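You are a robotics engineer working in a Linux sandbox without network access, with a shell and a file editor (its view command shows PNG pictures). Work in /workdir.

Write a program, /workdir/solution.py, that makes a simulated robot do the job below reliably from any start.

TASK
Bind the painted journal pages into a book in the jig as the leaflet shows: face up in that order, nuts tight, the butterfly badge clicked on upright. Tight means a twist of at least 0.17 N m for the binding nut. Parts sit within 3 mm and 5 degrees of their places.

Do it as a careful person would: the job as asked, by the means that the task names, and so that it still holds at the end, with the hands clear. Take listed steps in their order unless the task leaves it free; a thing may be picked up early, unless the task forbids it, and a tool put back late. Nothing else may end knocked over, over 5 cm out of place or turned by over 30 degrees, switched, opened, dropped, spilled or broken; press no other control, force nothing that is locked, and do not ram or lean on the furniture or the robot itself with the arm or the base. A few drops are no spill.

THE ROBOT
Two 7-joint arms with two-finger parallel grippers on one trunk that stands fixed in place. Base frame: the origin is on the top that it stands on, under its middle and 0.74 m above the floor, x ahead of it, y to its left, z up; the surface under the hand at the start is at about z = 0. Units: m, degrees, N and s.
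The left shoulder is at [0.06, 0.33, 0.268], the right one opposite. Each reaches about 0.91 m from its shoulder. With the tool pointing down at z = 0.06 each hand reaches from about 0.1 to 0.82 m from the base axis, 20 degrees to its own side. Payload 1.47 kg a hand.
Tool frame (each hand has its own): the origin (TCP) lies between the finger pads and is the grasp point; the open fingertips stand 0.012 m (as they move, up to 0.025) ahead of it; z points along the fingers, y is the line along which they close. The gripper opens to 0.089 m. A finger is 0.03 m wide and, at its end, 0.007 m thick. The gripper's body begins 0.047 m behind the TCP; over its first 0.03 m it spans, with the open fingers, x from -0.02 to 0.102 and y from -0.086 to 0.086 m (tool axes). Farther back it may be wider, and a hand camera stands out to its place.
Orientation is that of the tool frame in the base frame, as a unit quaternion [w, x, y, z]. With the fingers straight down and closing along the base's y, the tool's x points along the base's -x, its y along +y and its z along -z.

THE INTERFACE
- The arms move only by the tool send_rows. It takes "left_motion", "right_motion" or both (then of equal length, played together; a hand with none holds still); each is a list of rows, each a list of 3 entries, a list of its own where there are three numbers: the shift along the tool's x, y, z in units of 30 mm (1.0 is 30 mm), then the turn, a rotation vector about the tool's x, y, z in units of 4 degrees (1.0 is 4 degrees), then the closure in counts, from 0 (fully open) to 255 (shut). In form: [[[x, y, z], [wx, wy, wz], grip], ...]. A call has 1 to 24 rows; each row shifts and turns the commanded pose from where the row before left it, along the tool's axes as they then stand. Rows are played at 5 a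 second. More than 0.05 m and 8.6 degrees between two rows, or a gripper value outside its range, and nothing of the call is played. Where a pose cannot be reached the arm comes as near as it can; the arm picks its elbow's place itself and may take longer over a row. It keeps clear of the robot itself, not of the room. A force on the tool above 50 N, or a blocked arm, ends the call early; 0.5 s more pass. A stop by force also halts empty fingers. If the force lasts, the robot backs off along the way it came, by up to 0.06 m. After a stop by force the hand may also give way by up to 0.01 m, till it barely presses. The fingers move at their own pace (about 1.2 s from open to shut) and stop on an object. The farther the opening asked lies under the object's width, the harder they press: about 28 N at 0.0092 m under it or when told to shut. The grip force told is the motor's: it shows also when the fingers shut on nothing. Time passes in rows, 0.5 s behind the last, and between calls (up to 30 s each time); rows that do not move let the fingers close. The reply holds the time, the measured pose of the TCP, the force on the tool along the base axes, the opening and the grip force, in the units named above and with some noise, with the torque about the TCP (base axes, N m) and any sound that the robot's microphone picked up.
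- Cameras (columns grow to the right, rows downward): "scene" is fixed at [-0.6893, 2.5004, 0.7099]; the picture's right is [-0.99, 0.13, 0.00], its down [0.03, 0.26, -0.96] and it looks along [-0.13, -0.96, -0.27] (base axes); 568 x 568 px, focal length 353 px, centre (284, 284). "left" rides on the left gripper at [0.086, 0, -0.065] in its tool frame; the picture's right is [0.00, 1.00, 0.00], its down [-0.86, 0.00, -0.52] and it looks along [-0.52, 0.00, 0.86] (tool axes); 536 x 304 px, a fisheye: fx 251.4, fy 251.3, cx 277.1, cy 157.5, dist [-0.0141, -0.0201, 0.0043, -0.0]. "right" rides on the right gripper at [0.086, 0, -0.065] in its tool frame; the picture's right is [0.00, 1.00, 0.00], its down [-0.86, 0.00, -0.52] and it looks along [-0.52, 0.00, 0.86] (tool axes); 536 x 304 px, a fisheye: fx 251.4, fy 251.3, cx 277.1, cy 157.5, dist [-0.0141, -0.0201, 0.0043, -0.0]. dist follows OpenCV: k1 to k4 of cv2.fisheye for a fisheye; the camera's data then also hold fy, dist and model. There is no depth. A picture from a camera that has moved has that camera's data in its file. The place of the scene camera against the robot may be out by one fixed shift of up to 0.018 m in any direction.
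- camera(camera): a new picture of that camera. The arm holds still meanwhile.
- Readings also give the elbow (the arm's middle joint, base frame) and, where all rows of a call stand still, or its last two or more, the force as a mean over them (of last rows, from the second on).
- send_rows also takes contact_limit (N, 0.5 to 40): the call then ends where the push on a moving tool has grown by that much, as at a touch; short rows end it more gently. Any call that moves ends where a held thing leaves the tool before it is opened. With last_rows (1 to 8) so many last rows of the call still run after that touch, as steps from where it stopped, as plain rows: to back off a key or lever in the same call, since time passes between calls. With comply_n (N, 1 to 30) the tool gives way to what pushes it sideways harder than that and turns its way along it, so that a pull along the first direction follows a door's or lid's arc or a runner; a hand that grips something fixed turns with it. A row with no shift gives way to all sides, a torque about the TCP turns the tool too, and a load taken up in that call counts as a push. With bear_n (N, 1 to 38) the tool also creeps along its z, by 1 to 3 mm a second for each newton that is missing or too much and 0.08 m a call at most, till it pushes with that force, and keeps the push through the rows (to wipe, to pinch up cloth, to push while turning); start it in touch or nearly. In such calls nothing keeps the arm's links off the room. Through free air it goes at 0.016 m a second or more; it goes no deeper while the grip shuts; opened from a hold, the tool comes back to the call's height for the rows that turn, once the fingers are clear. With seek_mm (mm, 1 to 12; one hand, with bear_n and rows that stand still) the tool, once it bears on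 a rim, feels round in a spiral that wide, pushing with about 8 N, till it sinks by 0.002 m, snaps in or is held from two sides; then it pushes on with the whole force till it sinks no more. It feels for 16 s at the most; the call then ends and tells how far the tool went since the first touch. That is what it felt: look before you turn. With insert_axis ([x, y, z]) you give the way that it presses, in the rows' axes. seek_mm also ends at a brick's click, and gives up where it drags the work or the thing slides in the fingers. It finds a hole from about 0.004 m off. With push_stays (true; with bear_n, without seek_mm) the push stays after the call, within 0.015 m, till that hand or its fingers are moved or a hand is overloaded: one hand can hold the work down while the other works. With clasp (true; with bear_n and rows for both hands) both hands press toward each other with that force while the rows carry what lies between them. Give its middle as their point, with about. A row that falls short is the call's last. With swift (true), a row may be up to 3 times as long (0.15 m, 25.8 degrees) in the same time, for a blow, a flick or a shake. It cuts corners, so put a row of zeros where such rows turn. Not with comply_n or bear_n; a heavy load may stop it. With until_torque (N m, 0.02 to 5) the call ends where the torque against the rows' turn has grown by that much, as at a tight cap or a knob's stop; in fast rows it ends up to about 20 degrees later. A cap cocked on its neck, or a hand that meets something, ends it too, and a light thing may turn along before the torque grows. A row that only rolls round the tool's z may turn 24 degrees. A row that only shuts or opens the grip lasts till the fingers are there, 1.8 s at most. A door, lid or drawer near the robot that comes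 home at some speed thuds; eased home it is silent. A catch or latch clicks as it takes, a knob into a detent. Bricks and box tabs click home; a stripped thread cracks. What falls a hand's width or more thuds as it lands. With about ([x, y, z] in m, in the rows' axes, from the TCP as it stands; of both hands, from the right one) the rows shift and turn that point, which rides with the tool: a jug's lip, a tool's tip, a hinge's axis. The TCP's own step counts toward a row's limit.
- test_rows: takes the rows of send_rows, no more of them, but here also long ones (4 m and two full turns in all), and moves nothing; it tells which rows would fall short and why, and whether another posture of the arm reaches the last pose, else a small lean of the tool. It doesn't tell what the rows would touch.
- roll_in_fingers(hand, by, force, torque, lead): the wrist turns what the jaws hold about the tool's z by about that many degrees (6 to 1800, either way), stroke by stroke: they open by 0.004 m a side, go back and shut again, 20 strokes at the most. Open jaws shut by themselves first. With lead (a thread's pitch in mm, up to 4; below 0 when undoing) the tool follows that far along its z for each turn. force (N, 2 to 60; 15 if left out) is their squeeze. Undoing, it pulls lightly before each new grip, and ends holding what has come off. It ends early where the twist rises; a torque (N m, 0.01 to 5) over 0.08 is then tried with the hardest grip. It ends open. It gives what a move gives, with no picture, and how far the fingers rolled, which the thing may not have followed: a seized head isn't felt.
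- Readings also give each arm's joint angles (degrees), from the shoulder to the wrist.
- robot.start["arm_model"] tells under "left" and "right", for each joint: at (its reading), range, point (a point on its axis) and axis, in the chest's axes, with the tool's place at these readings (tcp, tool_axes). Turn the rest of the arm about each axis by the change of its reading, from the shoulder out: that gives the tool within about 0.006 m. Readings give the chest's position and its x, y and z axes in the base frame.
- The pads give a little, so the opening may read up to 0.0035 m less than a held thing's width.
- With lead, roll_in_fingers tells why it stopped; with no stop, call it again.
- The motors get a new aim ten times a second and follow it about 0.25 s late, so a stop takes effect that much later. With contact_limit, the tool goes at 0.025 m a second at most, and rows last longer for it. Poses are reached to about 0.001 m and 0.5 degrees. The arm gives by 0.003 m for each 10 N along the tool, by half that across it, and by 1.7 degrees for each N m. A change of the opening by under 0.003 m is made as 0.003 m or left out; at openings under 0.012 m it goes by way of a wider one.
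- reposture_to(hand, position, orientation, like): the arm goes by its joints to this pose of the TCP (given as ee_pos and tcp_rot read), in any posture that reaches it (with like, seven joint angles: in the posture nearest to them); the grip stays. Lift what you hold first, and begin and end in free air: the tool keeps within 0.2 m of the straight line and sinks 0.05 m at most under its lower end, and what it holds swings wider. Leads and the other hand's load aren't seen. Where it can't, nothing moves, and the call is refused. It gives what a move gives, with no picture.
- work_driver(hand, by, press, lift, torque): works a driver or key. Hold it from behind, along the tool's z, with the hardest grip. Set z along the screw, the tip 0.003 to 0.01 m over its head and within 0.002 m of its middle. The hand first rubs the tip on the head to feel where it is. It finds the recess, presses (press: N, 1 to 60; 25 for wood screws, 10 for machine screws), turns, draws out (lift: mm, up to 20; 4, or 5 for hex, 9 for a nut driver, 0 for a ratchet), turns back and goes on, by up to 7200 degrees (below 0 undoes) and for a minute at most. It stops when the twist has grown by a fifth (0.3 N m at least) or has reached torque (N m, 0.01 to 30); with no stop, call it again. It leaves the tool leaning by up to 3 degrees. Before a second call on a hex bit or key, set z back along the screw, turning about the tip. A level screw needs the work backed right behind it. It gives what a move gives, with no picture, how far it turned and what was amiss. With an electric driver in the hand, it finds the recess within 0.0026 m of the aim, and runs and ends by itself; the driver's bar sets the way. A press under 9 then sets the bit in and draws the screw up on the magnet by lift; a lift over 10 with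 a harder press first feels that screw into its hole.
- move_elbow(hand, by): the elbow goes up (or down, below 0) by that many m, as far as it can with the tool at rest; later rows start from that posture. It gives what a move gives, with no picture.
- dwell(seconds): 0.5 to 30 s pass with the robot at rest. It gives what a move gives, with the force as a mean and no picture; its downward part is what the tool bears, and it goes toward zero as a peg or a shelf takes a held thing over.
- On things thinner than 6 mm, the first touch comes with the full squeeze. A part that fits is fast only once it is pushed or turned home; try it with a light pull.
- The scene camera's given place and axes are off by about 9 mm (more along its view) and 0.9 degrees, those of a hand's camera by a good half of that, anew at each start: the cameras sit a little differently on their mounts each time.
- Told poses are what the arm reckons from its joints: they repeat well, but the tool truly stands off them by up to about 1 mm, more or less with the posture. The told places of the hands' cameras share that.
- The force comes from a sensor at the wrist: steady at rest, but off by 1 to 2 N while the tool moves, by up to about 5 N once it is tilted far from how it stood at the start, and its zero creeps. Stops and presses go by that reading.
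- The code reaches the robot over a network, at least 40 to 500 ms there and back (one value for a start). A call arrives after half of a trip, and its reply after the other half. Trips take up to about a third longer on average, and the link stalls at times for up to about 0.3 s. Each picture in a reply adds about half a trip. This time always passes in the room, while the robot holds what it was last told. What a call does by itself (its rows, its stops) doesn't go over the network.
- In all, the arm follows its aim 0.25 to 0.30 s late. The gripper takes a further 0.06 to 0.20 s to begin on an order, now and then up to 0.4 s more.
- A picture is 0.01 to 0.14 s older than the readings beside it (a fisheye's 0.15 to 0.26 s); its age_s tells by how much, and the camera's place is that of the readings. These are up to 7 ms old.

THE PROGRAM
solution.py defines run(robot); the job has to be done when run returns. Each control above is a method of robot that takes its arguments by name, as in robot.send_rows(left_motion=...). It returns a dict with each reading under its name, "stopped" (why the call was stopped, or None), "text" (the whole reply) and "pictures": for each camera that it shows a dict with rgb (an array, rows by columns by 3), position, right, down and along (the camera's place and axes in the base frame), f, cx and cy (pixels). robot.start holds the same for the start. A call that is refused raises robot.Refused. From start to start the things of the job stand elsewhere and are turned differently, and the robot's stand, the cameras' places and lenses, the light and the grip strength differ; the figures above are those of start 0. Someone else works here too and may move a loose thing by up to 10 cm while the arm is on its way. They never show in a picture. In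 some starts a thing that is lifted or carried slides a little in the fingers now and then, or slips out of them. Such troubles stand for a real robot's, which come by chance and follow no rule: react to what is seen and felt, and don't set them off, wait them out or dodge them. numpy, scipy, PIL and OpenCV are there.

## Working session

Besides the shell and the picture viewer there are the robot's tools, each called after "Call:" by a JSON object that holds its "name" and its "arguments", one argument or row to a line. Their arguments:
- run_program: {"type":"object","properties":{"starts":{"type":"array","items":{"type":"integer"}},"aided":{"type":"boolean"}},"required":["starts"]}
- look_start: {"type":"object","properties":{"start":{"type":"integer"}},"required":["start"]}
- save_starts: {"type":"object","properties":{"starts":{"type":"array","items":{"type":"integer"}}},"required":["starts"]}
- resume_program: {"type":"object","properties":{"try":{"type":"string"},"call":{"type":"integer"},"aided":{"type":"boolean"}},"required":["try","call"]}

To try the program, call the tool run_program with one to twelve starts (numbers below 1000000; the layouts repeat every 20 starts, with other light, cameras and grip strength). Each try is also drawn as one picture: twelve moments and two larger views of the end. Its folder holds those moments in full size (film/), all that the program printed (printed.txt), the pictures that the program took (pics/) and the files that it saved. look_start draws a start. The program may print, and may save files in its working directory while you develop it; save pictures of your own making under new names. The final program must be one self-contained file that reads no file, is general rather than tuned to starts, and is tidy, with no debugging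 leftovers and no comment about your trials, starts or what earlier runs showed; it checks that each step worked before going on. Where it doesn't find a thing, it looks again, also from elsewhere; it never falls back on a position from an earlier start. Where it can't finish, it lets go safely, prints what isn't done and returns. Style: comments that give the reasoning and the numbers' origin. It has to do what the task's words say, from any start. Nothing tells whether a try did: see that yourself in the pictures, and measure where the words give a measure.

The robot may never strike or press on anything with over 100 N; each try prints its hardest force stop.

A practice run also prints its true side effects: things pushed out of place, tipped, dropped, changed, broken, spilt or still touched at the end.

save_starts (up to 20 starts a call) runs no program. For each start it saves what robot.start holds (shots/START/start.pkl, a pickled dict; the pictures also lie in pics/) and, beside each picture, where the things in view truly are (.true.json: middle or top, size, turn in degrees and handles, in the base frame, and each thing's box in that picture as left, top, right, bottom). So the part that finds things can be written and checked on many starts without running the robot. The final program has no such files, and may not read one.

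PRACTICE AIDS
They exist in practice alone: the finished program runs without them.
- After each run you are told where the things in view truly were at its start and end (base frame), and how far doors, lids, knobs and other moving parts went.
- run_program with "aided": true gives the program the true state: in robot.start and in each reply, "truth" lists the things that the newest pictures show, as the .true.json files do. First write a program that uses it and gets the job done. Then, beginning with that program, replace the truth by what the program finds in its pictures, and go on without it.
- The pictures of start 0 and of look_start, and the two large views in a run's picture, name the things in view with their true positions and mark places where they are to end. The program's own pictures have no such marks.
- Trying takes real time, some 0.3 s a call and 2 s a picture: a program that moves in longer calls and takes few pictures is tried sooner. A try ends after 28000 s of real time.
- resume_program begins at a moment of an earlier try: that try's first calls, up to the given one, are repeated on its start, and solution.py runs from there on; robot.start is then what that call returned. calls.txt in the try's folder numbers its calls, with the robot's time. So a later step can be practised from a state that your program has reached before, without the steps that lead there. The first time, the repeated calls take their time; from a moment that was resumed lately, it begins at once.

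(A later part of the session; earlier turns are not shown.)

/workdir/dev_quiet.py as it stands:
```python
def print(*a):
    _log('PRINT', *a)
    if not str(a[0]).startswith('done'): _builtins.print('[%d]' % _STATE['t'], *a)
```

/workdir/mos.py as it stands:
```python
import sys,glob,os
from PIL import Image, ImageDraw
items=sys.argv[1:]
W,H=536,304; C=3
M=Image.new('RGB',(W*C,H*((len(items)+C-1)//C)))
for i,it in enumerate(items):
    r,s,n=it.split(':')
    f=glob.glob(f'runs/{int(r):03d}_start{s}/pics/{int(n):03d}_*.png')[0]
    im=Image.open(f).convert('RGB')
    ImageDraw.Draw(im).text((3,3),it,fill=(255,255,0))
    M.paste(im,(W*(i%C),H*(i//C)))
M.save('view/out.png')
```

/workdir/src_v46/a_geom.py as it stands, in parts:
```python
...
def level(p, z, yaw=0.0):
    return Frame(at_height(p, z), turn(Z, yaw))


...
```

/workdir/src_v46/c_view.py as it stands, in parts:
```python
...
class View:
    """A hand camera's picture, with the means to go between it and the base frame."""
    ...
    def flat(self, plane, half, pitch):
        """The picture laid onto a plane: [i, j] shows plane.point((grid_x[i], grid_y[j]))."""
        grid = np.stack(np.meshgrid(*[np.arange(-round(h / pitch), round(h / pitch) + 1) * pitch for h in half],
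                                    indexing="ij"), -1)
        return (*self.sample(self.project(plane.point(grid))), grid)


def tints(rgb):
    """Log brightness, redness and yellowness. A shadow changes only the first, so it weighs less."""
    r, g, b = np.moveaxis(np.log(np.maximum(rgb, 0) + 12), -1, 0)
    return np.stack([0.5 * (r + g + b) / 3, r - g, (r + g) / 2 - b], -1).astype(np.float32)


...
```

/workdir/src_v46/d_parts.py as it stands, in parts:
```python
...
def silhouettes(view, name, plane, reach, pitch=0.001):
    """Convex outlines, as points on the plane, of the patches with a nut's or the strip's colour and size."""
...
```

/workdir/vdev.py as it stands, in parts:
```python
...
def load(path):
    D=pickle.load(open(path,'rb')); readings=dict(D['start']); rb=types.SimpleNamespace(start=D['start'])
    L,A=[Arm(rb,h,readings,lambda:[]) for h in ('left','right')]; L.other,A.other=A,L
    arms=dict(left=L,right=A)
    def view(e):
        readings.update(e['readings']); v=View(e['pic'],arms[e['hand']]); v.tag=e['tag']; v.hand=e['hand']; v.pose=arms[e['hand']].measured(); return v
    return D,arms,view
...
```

```bash
cd /workdir && python3 mos.py 48:1032:475 48:1032:502 48:1032:508 48:1032:514 48:1032:561 48:1032:571 48:1032:847 48:1032:893 48:1032:900 48:1030:358 48:1030:379 48:1030:399 && sed -n 1495,1540p solution.py
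```

```text
    return Pose(part.middle() + offset - tip_reach(width) * R[:, 2], R, width + 0.016)


# ---------------------------------------------------------------------------------------------
# The job
# ---------------------------------------------------------------------------------------------
TRIES = 8
CARRY_HEIGHT = 0.10    # of the TCP with a small part: its underside then passes 12 mm over the posts
# A sheet or the strip may catch where the posts' thread ends. Drawn against the posts and back, to
# and fro, its holes pass over their middle and it drops.
JIGGLE = 0.0025 * np.array([Y, -Y, Y, 0 * Y, X, -X, X, 0 * X])
TIGHT = 0.24           # N m; the task asks for 0.17, and the pads slip on a nut at about 0.3


class Binder:
    def __init__(self, robot):
        self.bench, self.readings = Bench(), dict(robot.start, clicked=False)
        self.left, self.right = (Arm(robot, hand, self.readings, self.bench.solids) for hand in ("left", "right"))
        self.left.other, self.right.other = self.right, self.left
        self.book = {}        # for each arm, where its own camera and joints put the book
        self.lookout = None   # the left hand's pose over the spine, its posture, and the book seen from there
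        self.held = None      # the arm that holds a part, the part, and the grip
        self.way_back = None  # by which a held sheet goes back on a rest
        self.bound_for_book = False   # whether it is held so that it can go on the posts
        self.surveys = 0
        self.failures = 0     # of the present step

    # Finding things
    def take_survey(self):
        """Pictures of the whole board and of the table by the robot; each time from other stations."""
        shift, swing = [((0, 0), 0), ((-0.04, 0.06), 25), ((0.02, -0.06), -25)][self.surveys % 3]
        self.surveys += 1
        views = {}
        for arm, side in ((self.left, 1), (self.right, -1)):
            arm.other.park()
            views[arm] = []
            for x, y, yaw in ((0.34, 0.13, 0), (0.34, 0.36, 0), (0.19, 0.12, 180), (0.24, 0.45, 180)):
                place = np.array([x + shift[0], side * (y + shift[1]), 0.24])
                poses = [Pose(place, turn(Z, yaw + swing + off) @ turn(Y, 8) @ DOWN) for off in (0, -20, 20, -40, 40)]
                if arm.begin([[pose] for pose in poses], [0, 0.3, 0.3, 0.6, 0.6]) is not None:
                    views[arm].append(arm.picture())
        return views

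    def note_survey(self, views, names, anyhow=False, anew=True):
        """Sheets come first, as their paintings could be taken for the small parts."""
        self.bench.loose = [part for part in self.bench.loose if not (anew and part.name in names)]
```

View /workdir/view/out.png

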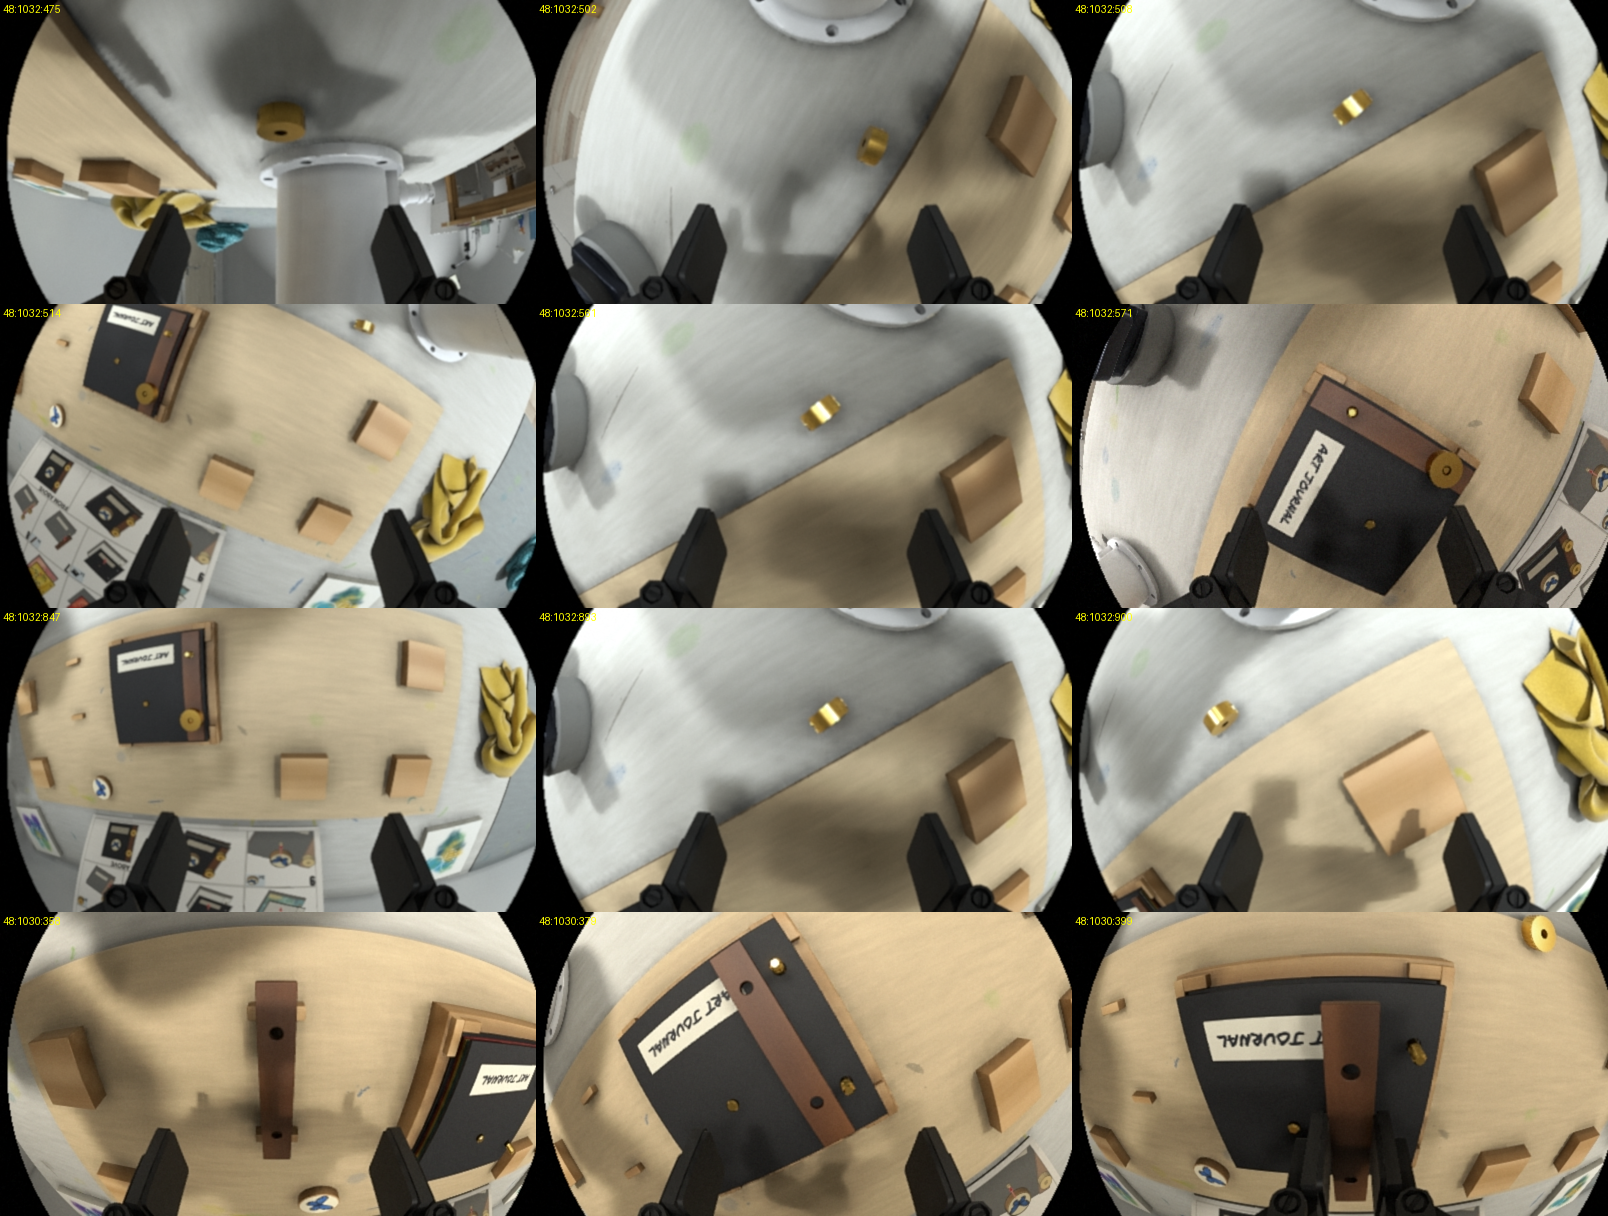

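```bash
cd /workdir; grep -n "^def \|^class \|    def " src/d_parts.py src/e_bench.py | cut -c1-140; sed -n '/^def find_discs/,/^def butterfly_heading/p' solution.py
```

```text
src/d_parts.py:6:def calibrate(views, near, more_views):
src/d_parts.py:40:def disc_points(inner, outer, centre=(0, 0)):
src/d_parts.py:44:def hole_darkness(view, frame, centre, radius):
src/d_parts.py:53:def brown(colour):
src/d_parts.py:59:def is_brown(view, frame):
src/d_parts.py:64:def sheet_name(view, frame, beyond=-1.0):
src/d_parts.py:86:def find_sheets(view, name, plane, reach):
src/d_parts.py:96:def spine_shows(view, frame, name):
src/d_parts.py:102:def silhouettes(view, name, plane, reach, pitch=0.001):
src/d_parts.py:125:def find_nuts(view, plane, reach):
src/d_parts.py:142:def guess_by_colour(view, name, plane, reach):
src/d_parts.py:152:def extent(name, ways):
src/d_parts.py:159:def silhouette_pose(views, name, near):
src/d_parts.py:188:def strip_pose(views, near, grounds):
src/d_parts.py:199:def blueness(rgb):
src/d_parts.py:203:def find_badges(view, plane, reach):
src/d_parts.py:215:def find_strips(view, plane, reach, yaws=range(-90, 90, 3), pitch=0.002):
src/d_parts.py:225:def outline_of(name):
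src/d_parts.py:239:def find_sheets_anyhow(view, name, centre, reach):
src/d_parts.py:246:def sheet_pose(views, name, guesses):
src/d_parts.py:253:    def squares(near, heights, tilts, reach, yaws, pitch):
src/d_parts.py:275:def fit_posts(views, book):
src/d_parts.py:295:def butterfly_heading(view, frame):
src/d_parts.py:304:    def mirror_line(middle):
src/d_parts.py:321:def find_back_cover(views):
src/e_bench.py:7:class Part:
src/e_bench.py:12:    def middle(self):
src/e_bench.py:15:    def tilt(self):
src/e_bench.py:18:    def solid(self):
src/e_bench.py:28:class Bench:
src/e_bench.py:31:    def __init__(self):
src/e_bench.py:38:    def board(self):
src/e_bench.py:41:    def grounds(self):
src/e_bench.py:47:    def surroundings(self):
src/e_bench.py:61:    def solids(self, without=None):
src/e_bench.py:70:    def ground_under(self, p):
src/e_bench.py:74:    def resting(self, name, middle, R):
src/e_bench.py:79:    def book_top(self):
src/e_bench.py:82:    def note_rests(self, part):
src/e_bench.py:92:    def free_rests(self, part):
src/e_bench.py:97:    def free_homes(self, part):
src/e_bench.py:103:    def slide_to_rest(self, part):
src/e_bench.py:119:    def explains(self, view, p):
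src/e_bench.py:130:    def in_line_with_posts(self, view, p):
src/e_bench.py:137:    def on_board_edge(self, p, ground):
src/e_bench.py:141:    def detect(self, view, name, centre, reach, anyhow=False):
src/e_bench.py:172:    def note(self, parts):
src/e_bench.py:180:    def missing(self):
src/e_bench.py:184:    def in_the_way(self, part):
src/e_bench.py:189:    def walls_round(self, part):
src/e_bench.py:194:    def way_out(self, part):
src/e_bench.py:201:    def free_place(self, near):
src/e_bench.py:211:class SheetWay(NamedTuple):
src/e_bench.py:221:    def poses(self):
src/e_bench.py:224:    def corners(self):
src/e_bench.py:241:def sheet_way(part, quarter, scoop, along, yaw, side):
src/e_bench.py:253:    def finger_under(edge, dip):
src/e_bench.py:268:def clear_ways(part, quarter, scoops, solids):
src/e_bench.py:280:def sheet_over(place, grip, z):
src/e_bench.py:286:def letting_go(tool, sheet, half, floor):
src/e_bench.py:296:def grip_width(name):
src/e_bench.py:304:def grasp_from_above(part, yaw, lean=0, aside=0.0, higher=0.0):
def find_discs(view, plane, radius, reach, least=0.3):
    """Discs of a known size within reach of plane's origin: (score, frame), the best first.

    An edge counts as far as it runs round the middle, so that mere pattern scores little.
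    """
    pitch = 0.001
    rgb, free, grid = view.flat(plane, np.asarray(reach) + radius + 3 * pitch, pitch)
    colour = cv2.GaussianBlur(tints(rgb), (0, 0), 0.8)
    dx, dy = (np.roll(colour, 1, axis) - np.roll(colour, -1, axis) for axis in (0, 1))
    xx, xy, yy = (np.sum(a * b, -1) * free for a, b in ((dx, dx), (dx, dy), (dy, dy)))
    score, normals = 0, circle(radius, count=24).normals
    for c, s in normals:
        radial = np.sqrt(np.abs(c * c * xx + 2 * c * s * xy + s * s * yy))
        strength = np.maximum(radial - np.sqrt(np.abs(xx + yy - radial ** 2)), 0)
        shift = (-round(radius * c / pitch), -round(radius * s / pitch))
        score = score + np.roll(strength / (strength + 0.04), shift, (0, 1))
    rim = round(radius / pitch) + 2
    inner = (slice(rim, -rim),) * 2
    score, grid = np.float32(score * free / len(normals))[inner], grid[inner]
    return [(score[i], Frame(plane.point(grid[i]), plane.R)) for i in peaks(score, least, 11)]


def strongest(found, apart):
    kept = []
    for item in sorted(found, key=lambda item: -item[0]):
        if all(np.linalg.norm(item[1].p - other[1].p) > apart for other in kept):
            kept.append(item)
    return kept


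class Outline(NamedTuple):
    """Points on the edges of a part's top face, their outward normals, and the depth of the wall below."""
    points: np.ndarray
    normals: np.ndarray
    walls: np.ndarray

    def __add__(self, other):
        return Outline(*[np.concatenate(pair) for pair in zip(self, other)])

    def seen_from(self, frame, camera):
        """The points in the base frame; where a wall faces the camera, its foot is the edge seen."""
        facing = np.sum((frame.local(camera)[:2] - self.points) * self.normals, 1) > 0
        return np.column_stack([self.points, -self.walls * facing])


def rectangle(half, wall, share=0.9):
    points, normals = [], []
    for axis, side in product((0, 1), (-1, 1)):
        for s in np.linspace(-share, share, max(4, int(half[1 - axis] / 0.0025))):
            points.append(np.roll([side * half[axis], s * half[1 - axis]], axis))
            normals.append(np.roll([side, 0], axis))
    return Outline(np.array(points), np.array(normals, float), np.full(len(points), wall))


def circle(radius, wall=0.0, centre=(0, 0), count=16):
    angles = np.arange(count) * 2 * np.pi / count
    normals = np.column_stack([np.cos(angles), np.sin(angles)])
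    return Outline(centre + radius * normals, normals, np.full(count, wall))


def hole(radius, centre=(0, 0), count=16):
    """Seen from above, a hole's edge is its upper rim all round; the normals point into it."""
    rim = circle(radius, 0.0, centre, count)
    return rim._replace(normals=-rim.normals)


def find_edges(view, outline, frame, offset, reach):
    """Look across the outline, up to reach pixels to each side, for the edge that it stands for.

    Coming from the part's own face, that is the first clear edge: stronger ones may lie behind it.
    """
    local = outline.seen_from(frame, view.camera(offset).p)
    pixels = view.project(frame.point(local), offset)
    tangents = np.column_stack([-outline.normals[:, 1], outline.normals[:, 0], 0 * outline.walls])
    along = view.project(frame.point(local + 0.001 * tangents), offset) - pixels
    across = along[:, ::-1] * [-1, 1] / np.linalg.norm(along, axis=1, keepdims=True)
    steps = np.arange(-reach - 1, reach + 1.1, 0.5)
    rgb, free = view.sample(pixels[:, None] + steps[:, None] * across[:, None])
    slope = np.linalg.norm(rgb[:, 2:] - rgb[:, :-2], axis=-1)
    before, peak, after = slope[:, :-2], slope[:, 1:-1], slope[:, 2:]
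    faint = 0.04 * np.median(view.rgb)   # about twice the grain
    clear = (peak >= before) & (peak >= after) & (peak > np.maximum(faint, 0.3 * slope.max(1, keepdims=True)))
    first = np.argmax(clear, 1)
    before, peak, after = (a[np.arange(len(first)), first] for a in (before, peak, after))
    found = free.all(1) & clear.any(1)
    shift = steps[first + 2] + 0.25 * found * (after - before) / (2 * peak - before - after + 1e-6)
    return local, pixels + shift[:, None] * across, across, found * peak ** 2 / (peak ** 2 + faint ** 2), free.all(1)


def fit(views, outline, frame, spread, lens_spread=None, reaches=(4, 2, 1.5)):
    """Lay an outline onto the edges in the views, starting from frame.

    spread holds how far the six numbers of the pose may be off (0: known). With lens_spread the
    camera's offset is found, too. Returns the frame, the share of the visible outline that lies
    on an edge, and the offset.
    """
    scale = np.concatenate([spread, np.zeros(6) if lens_spread is None else lens_spread])
    first_offset, x = views[0].lens.offset, np.zeros(12)

    def state(x):
        return frame.moved((x * scale)[:6]), first_offset + (x * scale)[6:]

    def misses(x, edges):
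        pose, offset = state(x)
        return np.concatenate([np.sum((view.project(pose.point(local), offset) - target) * across, 1)
                               for view, (local, target, across, _, _) in zip(views, edges)])

    for reach in reaches:
        edges = [find_edges(view, outline, *state(x), reach) for view in views]
        weight = np.concatenate([edge[3] for edge in edges])
        for _ in range(4):
            miss = misses(x, edges)
            J = np.column_stack([(misses(x + 1e-3 * e, edges) - miss) / 1e-3 if s else 0 * miss
                                 for e, s in zip(np.eye(12), scale)])
            # Half a pixel of scatter; points far off the rest lie on some other edge.
            w = weight / 0.5 ** 2 / (1 + (miss / (reach / 3)) ** 2) ** 2
            x = x - np.linalg.solve(J.T @ (w[:, None] * J) + np.eye(12), J.T @ (w * miss) + x)
    visible = sum(edge[4].sum() for edge in edges)
    share = np.sum(weight * (np.abs(misses(x, edges)) < 0.8)) / max(visible, len(weight) / 2)
    return state(x)[0], share, state(x)[1]


def best_fit(views, outline, starts, spread, reaches):
    return max((fit(views, outline, start, spread, reaches=reaches) for start in starts), key=lambda result: result[1])


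def flat_spread(shift, degrees):
    return np.array([shift, shift, 0, 0, 0, np.radians(degrees)])


def patch(view, frame, points):
    """The colours at points of a frame's plane, as far as they are visible."""
    rgb, free = view.sample(view.project(frame.point(points)).reshape(1, -1, 2))
    return rgb[free]


# ---------------------------------------------------------------------------------------------
# Finding the parts
# ---------------------------------------------------------------------------------------------
def calibrate(views, near, more_views):
    """Find the camera's true offset from pictures of the back cover with the wrist rolled between them.

    The cover's size and height are known, so each picture tells where the camera was against it;
    only one offset makes the cover come out at the same place in all. Returns that place, or None.
    The board around it shows the colour cast.
    """
    half, thick = SHEETS["back cover"]
    top = REST_TOP + thick
    outline = outline_of("back cover")
    seen = []
    for view in views:
        # A camera that sits higher than told makes the cover seem lower, so try several heights.
        found = [item for dz in np.arange(-0.027, 0.028, 0.003) for item in find_rectangles(
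            view, level(near.p, top + dz, near.yaw), np.full(2, half), np.full(2, 0.035), (-1.5, 0, 1.5), 0.002)]
        if not found:
            return None
        best = max(found, key=lambda item: item[0])[1]
        seen.append(fit([view], outline, best, np.array([0.005, 0.005, 0.005, 0.01, 0.01, 0.02]))[0])
    cover = level(np.mean([frame.p for frame in seen], 0), top, np.mean([frame.yaw for frame in seen]))
    lens = views[0].lens
    lens.offset[:3] += np.mean([(cover.p - frame.p) @ view.told_axes for view, frame in zip(views, seen)], 0)
    lens_spread = np.array([0.005] * 3 + [0.01] * 3)
    cover, share, lens.offset = fit(views, outline, cover, flat_spread(0.01, 3), lens_spread, (4, 3, 2, 1.5))
    if share < 0.6:
        return None
    # Rolling cannot tell a turned cover from a camera turned round the wrist; views from elsewhere can.
    cover, _, lens.offset = fit(views + more_views, outline, cover, flat_spread(0.002, 1), lens_spread, (3, 2, 2))
    board, ring = level(cover.p, BOARD_TOP), disc_points(0.11, 0.125)
    wood = np.median(np.vstack([patch(view, board, ring) for view in views + more_views]), 0)
    lens.gain *= WOOD * wood[1] / wood
    return cover


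def disc_points(inner, outer, centre=(0, 0)):
    return np.vstack([circle(radius, centre=centre).points for radius in np.linspace(inner, outer, 3)])


def hole_darkness(view, frame, centre, radius):
    """By what share the darkest spot near centre is darker than the face around it."""
    spot = patch(view, frame, disc_points(0, radius, centre))
    face = patch(view, frame, disc_points(radius + 0.003, radius + 0.005, centre))
    if len(spot) < 48 or len(face) < 24:
        return 0.0
    return 1 - np.percentile(spot.mean(1), 15) / np.percentile(face.mean(1) + 1, 30)


def brown(colour):
    """Which tints are the strip's: it is redder than the covers, and less yellow for its red than any wood."""
    red, yellow = colour[..., 1], colour[..., 2]
    return (red > 0.11) & (red < 0.45) & (red - 0.6 * yellow > 0.025)


def is_brown(view, frame):
    face = patch(view, frame, np.array(list(product(np.linspace(-0.025, 0.025, 11), (-0.004, 0, 0.004)))))
    return len(face) > 10 and bool(brown(tints(np.median(face, 0))))


def sheet_name(view, frame, beyond=-1.0):
    """Tell the sheets apart by their colour against the light wood and table; only the face beyond that y counts."""
    grid = np.array(list(product(np.linspace(-0.1, 0.1, 41), repeat=2)))
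    reach = np.abs(grid).max(1)
    inside = grid[(reach < 0.058) & (grid[:, 1] > beyond)]
    face, around = patch(view, frame, inside), patch(view, frame, grid[reach > 0.08])
    if len(face) < 0.45 * len(inside) or len(around) < 100:
        return None
    red, green, blue = np.median(face, 0)
    light = np.percentile(around.mean(1), 70)
    if red > 1.7 * green:
        return "red page"
    if green > 1.3 * red:
        return "teal page"
    if blue < 0.5 * green:
        return "yellow page"
    if max(red, green, blue) < 0.6 * light:
        label = np.mean(face.mean(1) > (red + green + blue) / 3 + 0.3 * light)
        return "front cover" if label > 0.03 else "back cover"
    return "white page" if blue > 0.82 * red else None


def find_sheets(view, name, plane, reach):
    """Sheets that lie level: (score, frame). With a shadow for its fourth edge, an outline would take in some wood."""
    found, half = [], np.full(2, SHEETS[name][0])
    for score, frame in find_rectangles(view, plane, half, reach, np.arange(-20, 21, 2.5), 0.002):
        if sheet_name(view, frame) == name:
            face = tints(patch(view, frame, np.array(list(product(np.linspace(-0.058, 0.058, 21), repeat=2)))))
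            found.append((score - np.mean(np.linalg.norm((face - tints(200 * WOOD))[:, 1:], axis=1) < 0.11), frame))
    return [item for item in found if item[0] > 0.5]


def spine_shows(view, frame, name):
    """Whether the strip along the spine has that sheet's colour. The sheet below has the same outline, but
    never the same colour. The front cover's label does not reach this far."""
    return sheet_name(view, frame, beyond=0.038) in (name, name.replace("front", "back"))


def silhouettes(view, name, plane, reach, pitch=0.001):
    """Convex outlines, as points on the plane, of the patches with a nut's or the strip's colour and size."""
    shortest, longest = (0.018, 0.04) if name == NUT else (0.09, 0.17)   # with room for perspective
    rgb, free, grid = view.flat(plane, np.asarray(reach) + 0.6 * longest, pitch)
    if not free.any():
        return []
    if name == NUT:   # brass is far yellower than the wood
        yellow = tints(rgb)[..., 2]
        mask = np.uint8(free & (yellow > max(np.percentile(yellow[free], 75), 0.25) + 0.28))
    else:   # thin brown lines are the red page's edge, or grain
        mask = np.uint8(free & brown(cv2.GaussianBlur(tints(rgb), (0, 0), 0.0007 / pitch)))
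        mask = cv2.morphologyEx(mask, cv2.MORPH_OPEN, np.ones((round(0.003 / pitch) | 1,) * 2, np.uint8))
    gap = round(0.006 / pitch) | 1   # a highlight may cut the patch in two
    mask = cv2.morphologyEx(mask, cv2.MORPH_CLOSE, np.ones((gap, gap), np.uint8))
    outlines = []
    for line in cv2.findContours(mask, cv2.RETR_EXTERNAL, cv2.CHAIN_APPROX_SIMPLE)[0]:
        hull = cv2.convexHull(line)[:, 0]
        width, length = pitch * np.sort(cv2.minAreaRect(hull)[1])
        if shortest < length < longest and width < 0.033 and cv2.contourArea(hull) * pitch ** 2 > 0.0002:
            outlines.append(plane.point(grid[hull[:, 1], hull[:, 0]]))
    return outlines


def find_nuts(view, plane, reach):
    """Nuts: (score, frame). Where their top mirrors a lamp the hole shows; else they look brass."""
    found = []
    for score, frame in find_discs(view, plane, NUT_RADIUS, reach, 0.6):
        face, around = (patch(view, frame, disc_points(*span)) for span in ((0.005, 0.010), (0.018, 0.024)))
        if len(face) < 40 or len(around) < 24:
            continue
        (_, red, yellow), ground = tints(np.median(face, 0)), tints(np.median(around, 0))
        dark = hole_darkness(view, frame, (0, 0), 0.003)
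        if (yellow > ground[2] + 0.3 or dark > 0.4) and -0.1 < red < 0.6:
            found.append((score + max(dark, 0.4), frame))
    return found


GUESS = 0.5   # a score below that of any part that shows with the outline it has when it lies flat


def guess_by_colour(view, name, plane, reach):
    """Nuts or strips that may lie aslant or stand on edge: (score, frame), with x along their length."""
    found = []
    for line in silhouettes(view, name, plane, reach):
        corners = cv2.boxPoints(cv2.minAreaRect(np.float32(line[:, :2])))
        longer = max(np.diff(corners, axis=0), key=np.linalg.norm)
        found.append((GUESS, level(corners.mean(0), plane.p[2] + SMALL_PARTS[name][1] / 2, heading(longer))))
    return found


def extent(name, ways):
    """How far a small part reaches from its middle along unit vectors that are given in its own axes."""
    width, height = SMALL_PARTS[name]
    across = np.abs(ways[..., :2]) @ STRIP_HALF if name == STRIP else width / 2 * np.hypot(ways[..., 0], ways[..., 1])
    return across + height / 2 * np.abs(ways[..., 2])


def silhouette_pose(views, name, near):
    """The frame of a nut or strip that lies anyhow, by its silhouettes in two views; None if they do not fit.

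    Each tangent of a silhouette gives a plane through the camera that touches the part. For given
    axes, that is linear in the part's middle; so all axes are tried. A nut's y comes out level.
    """
    normals, offsets = [], []
    for view in views:
        outlines = silhouettes(view, name, near, (0.015, 0.015), 0.0005)
        if not outlines:
            return None
        outline, camera = min(outlines, key=lambda points: np.linalg.norm(points.mean(0) - near.p)), view.camera().p
        for way in circle(1, count=24).normals @ near.R[:, :2].T:
            normal = np.cross(np.cross(Z, way), camera - outline[np.argmax(outline @ way)])
            normals.append(normal / np.linalg.norm(normal))
            offsets.append(normals[-1] @ camera)
    angles = {NUT: (range(0, 360, 5), range(0, 91, 5), [0]),
              STRIP: (range(-10, 11), range(-40, 41, 2), range(-80, 91, 10))}[name]
    turns = near.R @ Rotation.from_euler("ZYX", list(product(*angles)), degrees=True).as_matrix()
    wanted = np.array(offsets) - extent(name, np.array(normals) @ turns)
    # The fourth unknown is by how much the blur widens the silhouettes.
    system = np.column_stack([normals, np.ones(len(normals))])
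    middles, misfits = np.linalg.lstsq(system, wanted.T, rcond=None)[:2]
    best = np.argmin(misfits)
    if np.sqrt(misfits[best] / len(normals)) > (0.0007 if name == NUT else 0.002):
        return None
    return Frame(middles[:3, best] + SMALL_PARTS[name][1] / 2 * turns[best][:, 2], turns[best])


def strip_pose(views, near, grounds):
    """The same for the strip. If it lies flat at one of those heights, its edges tell its place more exactly."""
    frame = silhouette_pose(views, STRIP, near)
    if frame is None or abs(frame.R[2, 0]) > 0.06 or abs(frame.R[2, 1]) > 0.4:
        return frame
    tops = [ground + STRIP_THICK for ground in grounds]
    starts = [level(frame.p, top, frame.yaw) for top in tops if abs(top - frame.p[2]) < 0.005]
    flat = [fit(views, outline_of(STRIP), start, flat_spread(0.003, 2)) for start in starts]
    return next((better for better, share, _ in flat if share > 0.55), frame)


def blueness(rgb):
    return np.clip(-tints(rgb)[..., 2], 0, 0.5) * 2


def find_badges(view, plane, reach):
    """Badges: (score, frame). A light disc with a blue butterfly that leaves its rim free."""
    found = []
    for score, frame in find_discs(view, plane, BADGE_FACE, reach, 0.45):
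        middle, rim = (patch(view, frame, disc_points(*span)) for span in ((0.004, 0.010), (0.017, 0.0185)))
        if len(middle) > 40 and len(rim) > 24:
            blue = blueness(middle).mean() - blueness(np.median(rim, 0))
            if blue > 0.3:
                found.append((score + blue, frame))
    return found


def find_strips(view, plane, reach, yaws=range(-90, 90, 3), pitch=0.002):
    """Spine strips that lie flat: (score, frame). On its blocks, the holes of a strip show dark."""
    found = []
    for score, frame in find_rectangles(view, plane, STRIP_HALF, reach, yaws, pitch, 0.55):
        if is_brown(view, frame):
            dark = min(hole_darkness(view, frame, (x, 0), HOLE_RADIUS) for x in (-HOLE_ALONG, HOLE_ALONG))
            found.append((score + max(dark, 0), frame))
    return found


def outline_of(name):
    if name == "back cover":   # the jig's fences hide its corners, and the posts its holes
        return rectangle(np.full(2, SHEETS[name][0]), SHEETS[name][1], share=0.6)
    if name == NUT:
        return circle(NUT_RADIUS, NUT_HEIGHT, count=32)
    if name == BADGE:
        return circle(BADGE_FACE, count=48)
    if name == STRIP:
        half, thick, across = STRIP_HALF, STRIP_THICK, 0.0
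    else:
        half, thick, across = np.full(2, SHEETS[name][0]), SHEETS[name][1], HOLE_ACROSS
    return rectangle(half, thick) + hole(HOLE_RADIUS, (-HOLE_ALONG, across)) + hole(HOLE_RADIUS, (HOLE_ALONG, across))


def find_sheets_anyhow(view, name, centre, reach):
    """Guesses at a fallen sheet, which may be turned and tilted; on a coarse grid it still passes for a square."""
    found = [item for z in (0.012, 0.024, 0.036, 0.048) for item in find_rectangles(
        view, level(centre, z), np.full(2, SHEETS[name][0]), reach, np.arange(-45, 45, 4), 0.004)]
    return [(GUESS * score, frame) for score, frame in strongest(found, 0.012)[:40] if sheet_name(view, frame) == name]


def sheet_pose(views, name, guesses):
    """The frame of a sheet that lies anyhow, face up, by its edges in two views; None if they do not show."""
    half, thick = SHEETS[name]
    camera = views[0].camera().p
    tilts = [np.eye(3)] + [turn(turn(Z, way) @ X, tilt) for tilt in (7, 14, 21, 28) for way in range(0, 360, 30)]
    few_tilts = tilts[:1] + tilts[13:25:2] + tilts[37:]

    def squares(near, heights, tilts, reach, yaws, pitch):
        found = []
        for z, tilt in product(heights, tilts):
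            middle = camera + (near.p - camera) * (camera[2] - z) / (camera[2] - near.p[2])
            plane = Frame(middle, tilt @ turn(Z, near.yaw))
            found += find_rectangles(views[0], plane, np.full(2, half), np.full(2, reach), yaws, pitch, 0.4)[:1]
        return [frame for _, frame in sorted(found, key=lambda item: -item[0]) if sheet_name(views[0], frame) == name]

    starts = []
    for near in guesses:   # first roughly at any turn, then finely
        rough = squares(near, (0.02, 0.035, 0.05), few_tilts, 0.028, range(-45, 45, 5), 0.004)
        starts += squares((*rough, near)[0], np.arange(0.012, 0.066, 0.006), tilts, 0.016, range(-6, 7, 3), 0.002)[:12]
    if not starts:
        return None
    spread = np.array([0.005, 0.005, 0.005, 0.1, 0.1, 0.05])
    square = best_fit(views, rectangle(np.full(2, half), thick), starts, spread, (5, 3, 2, 1.5))[0]
    # The holes tell which of the four edges is the spine.
    quarters = [Frame(square.p, square.R @ turn(Z, 90 * k)) for k in range(4)]
    frame, share, _ = best_fit(views, outline_of(name), quarters, spread, (2, 1.5))
    return frame if share > 0.5 else None


def fit_posts(views, book):
    """Where the book's middle lies by the posts, or None if they do not show.

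    Only the far side of a post's top stands out against the cover; the near side runs into its shank.
    The brass glitters, so its edge is sought from outside, like that of a hole.
    """
    rims = hole(POST_RADIUS, (-HOLE_ALONG, HOLE_ACROSS), 32) + hole(POST_RADIUS, (HOLE_ALONG, HOLE_ACROSS), 32)
    start, frames = level(book.p, POST_TOP, book.yaw), []
    for view in views:
        to_camera = start.local(view.camera().p)[:2] - rims.points
        far = np.sum(to_camera * rims.normals, 1) > 0.2 * np.linalg.norm(to_camera, axis=1)
        far_sides = Outline(*[column[far] for column in rims])
        frame, share, _ = fit([view], far_sides, start, flat_spread(0.002, 1), reaches=(4, 3, 2))
        if share > 0.5:
            frames.append(frame)
    if not frames:
        return None
    return level(np.mean([frame.p for frame in frames], 0), POST_TOP, np.mean([frame.yaw for frame in frames]))


def butterfly_heading(view, frame):
```

```bash
cd /workdir && cat > solution.py <<'E'
def run(robot):
    for thing in robot.start.get("truth", []):
        if "strip" in thing["name"]:
            print(thing)
E
grep -n camera runs/048_start1030/calls.txt | sed -n 44,56p
```

```text
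284:284 396.6 s camera
287:287 399.2 s camera
290:290 402.5 s camera
298:298 411.9 s camera
309:309 425.7 s camera
315:315 432.6 s camera
321:321 438.4 s camera
334:334 457.1 s camera
340:340 462.0 s camera
346:346 468.6 s camera
352:352 474.4 s camera
360:360 483.7 s camera
372:372 498.4 s camera
```

Call:
{"name": "resume_program", "arguments": {
  "try": "048_start1030",
  "call": 340,
  "aided": true
}}

```text
start 1030: the program ran to its end; ended at 462 s after 0 calls; force stops 0; side effects: none; picture: runs/049_start1030/film.png
truly, at the start (base frame, m): red painted page middle [0.253, -0.455, 0.03], turned -86.0 degrees; yellow butterfly page middle [0.409, 0.215, 0.03], turned -93.0 degrees; teal painted page middle [0.253, 0.215, 0.03], turned -88.0 degrees; white intention page middle [0.409, 0.06, 0.03], turned -95.0 degrees; front cover middle [0.409, -0.455, 0.033], turned -87.0 degrees; spine strip middle [0.266, -0.29, 0.022], turned -90.0 degrees; binding nut middle [0.181, 0.023, 0.015], turned -132.0 degrees; binding nut middle [0.113, 0.161, 0.006], turned -113.0 degrees; butterfly badge middle [0.412, -0.248, 0.015], turned 20.0 degrees; binding leaflet middle [0.598, -0.12, 0.133], turned -90.0 degrees; binding board middle [0.331, -0.12, 0.018], turned -90.0 degrees; back cover middle [0.286, -0.12, 0.044], turned -90.0 degrees; small blue canvas middle [0.591, -0.63, 0.009], turned -86.0 degrees
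truly, at the end (base frame, m): red painted page middle [0.286, -0.12, 0.033], turned -90.0 degrees; yellow butterfly page middle [0.287, -0.12, 0.036], turned -90.0 degrees; teal painted page middle [0.286, -0.12, 0.038], turned -90.0 degrees; white intention page middle [0.287, -0.12, 0.04], turned -90.0 degrees; front cover middle [0.286, -0.12, 0.045], turned -90.0 degrees; spine strip middle [0.287, -0.087, 0.047], turned 91.0 degrees; binding nut middle [0.181, 0.023, 0.015], turned -132.0 degrees; binding nut middle [0.113, 0.161, 0.006], turned -113.0 degrees; butterfly badge middle [0.412, -0.248, 0.015], turned 20.0 degrees; back cover middle [0.286, -0.12, 0.044], turned -90.0 degrees; binding board middle [0.331, -0.12, 0.018], turned -90.0 degrees; binding leaflet middle [0.598, -0.12, 0.133], turned -90.0 degrees; yellow brush cloth middle [0.311, 0.427, 0.021], its own corners [[0.232, 0.343, 0.004], [0.316, 0.408, 0.001], [0.359, 0.513, 0.001], [0.201, 0.415, 0.001]], 23% lying open
{'name': 'spine strip', 'centre': [0.287, -0.087, 0.047], 'size': [0.02, 0.125, 0.005], 'yaw': 91.0, 'tilt': 180, 'foot_top_z': [0.045, 0.05]}
```

```bash
cd /workdir && cp solution_v46.py solution.py && echo restored && sed -n 119,180p src/e_bench.py && cat r15.py | head -40; cat runs/048_start1032/pics/508_left.json | head -c 700; grep -n "def tints" -A8 solution.py; grep -n "^class View" -A50 solution.py | head -90
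```

```text
restored
    def explains(self, view, p):
        """Whether what the view shows at p is a painted sheet or one of the things around the board."""
        camera = view.camera().p
        for part in self.loose:
            if part.name in SHEETS:
                near, far = part.frame.local(camera), part.frame.local(p)
                crossing = near + (far - near) * near[2] / (near[2] - far[2])
                if np.abs(crossing[:2]).max() < SHEETS[part.name][0] + 0.003:
                    return True
        return any(solid.distance(at_height(p, 0.01)) < 0 for solid in self.surroundings())

    def in_line_with_posts(self, view, p):
        """The posts are of brass as well, and so are the nuts that are on them already."""
        camera = view.camera().p
        way = (p - camera) / np.linalg.norm(p - camera)
        posts = [at_height(self.jig.point([x, HOLE_ACROSS]), POST_TOP - 0.005) for x in (-HOLE_ALONG, HOLE_ALONG)]
        return np.linalg.norm(np.cross(posts - camera, way), axis=1).min() < NUT_RADIUS

    def on_board_edge(self, p, ground):
        """There a part may lie at the board's height or at the table's."""
        return ground <= BOARD_TOP and abs(self.board().distance(at_height(p, BOARD_TOP / 2)) - 0.004) < 0.008

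    def detect(self, view, name, centre, reach, anyhow=False):
        """Parts of that name that the view shows within reach of centre, the likeliest first.

        With anyhow, guesses at parts that do not lie flat are among them.
        """
        reach, found = np.broadcast_to(reach, 2), []
        if name in SHEETS:
            plane = level(centre, REST_TOP + SHEETS[name][1], self.jig.yaw)
            found = [item for item in find_sheets(view, name, plane, reach) if self.ground_under(item[1].p) > 0]
            if anyhow and not found:
                found = find_sheets_anyhow(view, name, centre, reach)
        elif name == STRIP:
            for ground in (STRIP_REST_TOP, BOARD_TOP, self.book_top()):
                found += [item for item in find_strips(view, level(centre, ground + STRIP_THICK), reach)
                          if (ground < REST_TOP) == (self.ground_under(item[1].p) < REST_TOP)]
            if anyhow and all(score < 0.7 for score, _ in found):   # a piece of the strip scores up to that
                found = guess_by_colour(view, name, level(centre, REST_TOP), reach) or found
        else:
            height = SMALL_PARTS[name][1]
            for ground in (0, BOARD_TOP, REST_TOP, self.book_top()):
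                seen = (find_nuts if name == NUT else find_badges)(view, level(centre, ground + height), reach)
                if anyhow and name == NUT:
                    seen += guess_by_colour(view, name, level(centre, ground + height / 2), reach)
                found += [(score, frame) for score, frame in seen
                          if abs(self.ground_under(frame.p) - ground) < 0.007 or self.on_board_edge(frame.p, ground)]
        if name not in SHEETS:
            found = [item for item in found if not self.explains(view, item[1].p)]
        if name == NUT:
            found = [item for item in found if not self.in_line_with_posts(view, item[1].p)]
        return [Part(name, frame, score) for score, frame in strongest(found, 0.02)]

    def note(self, parts):
        """Add parts that are not known yet, whether as loose or as bound."""
        for part in sorted(parts, key=lambda part: -part.score):
            same = [other for other in self.loose + self.bound if other.name == part.name]
            apart = 0.02 if part.name == NUT else np.inf
            if all(np.linalg.norm((other.frame.p - part.frame.p)[:2]) > apart for other in same):
                self.loose.append(part)

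    def missing(self):
from rdev import *
ims=[]; runs={}
for a in sys.argv[1:]:
    r,s,k=map(int,a.split(':')); R=runs.setdefault((r,s),Run(r,s)); v=R.view(k)
    im=np.clip(v.rgb,0,255).astype(np.uint8).copy(); cv2.putText(im,a,(5,15),0,.5,(255,255,0)); ims.append(im)
if len(ims)%2: ims.append(0*ims[0])
cv2.imwrite('view/out.png',np.vstack([np.hstack(ims[i:i+2]) for i in range(0,len(ims),2)])[...,::-1])
{"position": [0.1457, 0.2322, 0.1713], "right": [0.5036, 0.864, -0.0018], "down": [0.8482, -0.494, 0.1914], "along": [0.1644, -0.0979, -0.9815], "f": 251.4, "cx": 277.1, "cy": 157.5, "fy": 251.3, "dist": [-0.0141, -0.0201, 0.0043, -0.0], "model": "fisheye", "age_s": 0.201}666:def tints(rgb):
667-    """Log brightness, redness and yellowness. A shadow changes only the first, so it weighs less."""
668-    r, g, b = np.moveaxis(np.log(np.maximum(rgb, 0) + 12), -1, 0)
669-    return np.stack([0.5 * (r + g + b) / 3, r - g, (r + g) / 2 - b], -1).astype(np.float32)
670-
671-
672-def peaks(score, least, apart):
673-    """Indices of the local maxima above least, the highest first."""
674-    top = cv2.dilate(score, np.ones((apart, apart), np.uint8))
610:class View:
611-    """A hand camera's picture, with the means to go between it and the base frame."""
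612-
613-    def __init__(self, picture, arm):
614-        self.lens = arm.lens
615-        self.told_position = np.array(picture["position"], float)
616-        self.told_axes = np.array([picture["right"], picture["down"], picture["along"]], float).T
617-        self.focal = np.array([picture["f"], picture["fy"]])
618-        self.middle = np.array([picture["cx"], picture["cy"]])
619-        self.distortion = np.array(picture["dist"], float)
620-        self.rgb = cv2.GaussianBlur(np.asarray(picture["rgb"], np.float32), (0, 0), 0.6)
621-        self.free = self.unblocked(arm)
622-
623-    def camera(self, offset=None):
624-        offset = self.lens.offset if offset is None else offset
625-        return Frame(self.told_position, self.told_axes).moved(offset)
626-
627-    def project(self, points, offset=None):
628-        q = self.camera(offset).local(points)
629-        radius = np.hypot(q[..., 0], q[..., 1]) + 1e-12
630-        angle = np.arctan2(radius, q[..., 2])
631-        bent = angle * np.polyval([*self.distortion[::-1], 1], angle ** 2)
632-        return self.middle + self.focal * q[..., :2] * (bent / radius)[..., None]
633-
634-    def unblocked(self, arm):
635-        """1 where the picture shows the scene, 0 on the robot and outside the lens's circle."""
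636-        free = np.zeros(self.rgb.shape[:2], np.uint8)
637-        cv2.circle(free, tuple(int(v) for v in self.middle), int(self.focal[0]), 1, -1)
638-        hand = arm.measured()
639-        for finger in finger_points(hand.opening):
640-            for part in (finger[:40], finger[32:]):
641-                hull = cv2.convexHull(np.int32(self.project(hand.p + part @ hand.R.T)))
642-                cv2.fillPoly(free, [hull], 0)
643-                cv2.polylines(free, [hull], True, 0, 9)
644-        for some_arm, count in ((arm, FROM_WRIST.start), (arm.other, None)):
645-            points, radii = some_arm.chain.balls(some_arm.joints()[None])
646-            for point, radius in zip(points[0, :count], radii):
647-                q = self.camera().local(point)
648-                if q[2] > radius:
649-                    size = self.focal[0] * np.arcsin(radius / np.linalg.norm(q))
650-                    cv2.circle(free, tuple(int(v) for v in self.project(point)), int(size), 0, -1)
651-        return free.astype(np.float32)
652-
653-    def sample(self, pixels):
654-        """Colours at an array (rows, columns, 2) of pixels, and whether each shows the scene."""
655-        u, v = np.float32(np.moveaxis(pixels, -1, 0))
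656-        return (cv2.remap(self.rgb, u, v, cv2.INTER_CUBIC, borderMode=cv2.BORDER_REPLICATE) * self.lens.gain,
657-                cv2.remap(self.free, u, v, cv2.INTER_LINEAR) > 0.99)
658-
659-    def flat(self, plane, half, pitch):
660-        """The picture laid onto a plane: [i, j] shows plane.point((grid_x[i], grid_y[j]))."""
```

```bash
cd /workdir && python3 - <<'E'
import cv2,numpy as np
a=cv2.imread('runs/048_start1030/pics/358_right.png')[50:260,220:330]
b=cv2.imread('runs/048_start1030/pics/391_right.png')
c=cv2.imread('runs/048_start1030/pics/399_right.png')[60:290,220:340]
d=cv2.imread('runs/048_start1026/pics/'+sorted(f for f in __import__('os').listdir('runs/048_start1026/pics') if f.endswith('right.png') and 365<int(f[:3])<400)[0])
z=lambda im:cv2.resize(im,(int(im.shape[1]*520/im.shape[0]),520),interpolation=cv2.INTER_CUBIC)
cv2.imwrite('view/s.png',np.hstack([z(a),z(b[40:290,200:340]),z(c),z(d[40:300,180:360])]))
E
cat > nut32.py <<'E'
import json,sys,cv2,numpy as np,importlib
import solution as S
class L: offset=np.zeros(6); gain=np.ones(3)
def view(run,f):
    p=json.load(open(f'runs/{run}/pics/{f}.json')); p['rgb']=cv2.imread(f'runs/{run}/pics/{f}.png')[...,::-1]
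    S.View.unblocked=lambda self,arm: np.ones(self.rgb.shape[:2],np.float32)
    class A: lens=L
    return S.View(p,A)
if __name__=='__main__':
  ims=[]
  for f in ['502_left','508_left','561_left','628_left','694_left','761_left','827_left','893_left','900_left']:
    v=view('048_start1032',f); pl=S.level(np.array([0.148,0.215,0]),0.0055)
    rgb,free,grid=v.flat(pl,np.array([0.04,0.04]),0.001)
    y=S.tints(rgb)[...,2]; m=np.uint8(free&(y>max(np.percentile(y[free],75),0.25)+0.28))
    print(f,len(S.silhouettes(v,S.NUT,pl,np.array([0.12,0.12]))),len(S.silhouettes(v,S.NUT,pl,np.array([0.02,0.02]),0.0005)),np.percentile(y,75).round(2))
    ims.append(cv2.resize(np.vstack([np.clip(rgb,0,255).astype(np.uint8)[...,::-1],np.dstack([m*255]*3)]),None,fx=1.6,fy=1.6))
  s=cv2.imread('view/s.png'); r=np.hstack(ims); w=max(s.shape[1],r.shape[1])
  pad=lambda a:np.pad(a,((0,0),(0,w-a.shape[1]),(0,0)))
  cv2.imwrite('view/out.png',np.vstack([pad(s),pad(r)]))
E
python3 nut32.py
```

```text
502_left 1 1 0.07
508_left 0 0 0.08
561_left 0 0 0.07
628_left 0 0 0.08
694_left 0 0 0.08
761_left 0 0 0.07
827_left 0 0 0.07
893_left 1 1 0.09
900_left 1 1 0.17
```

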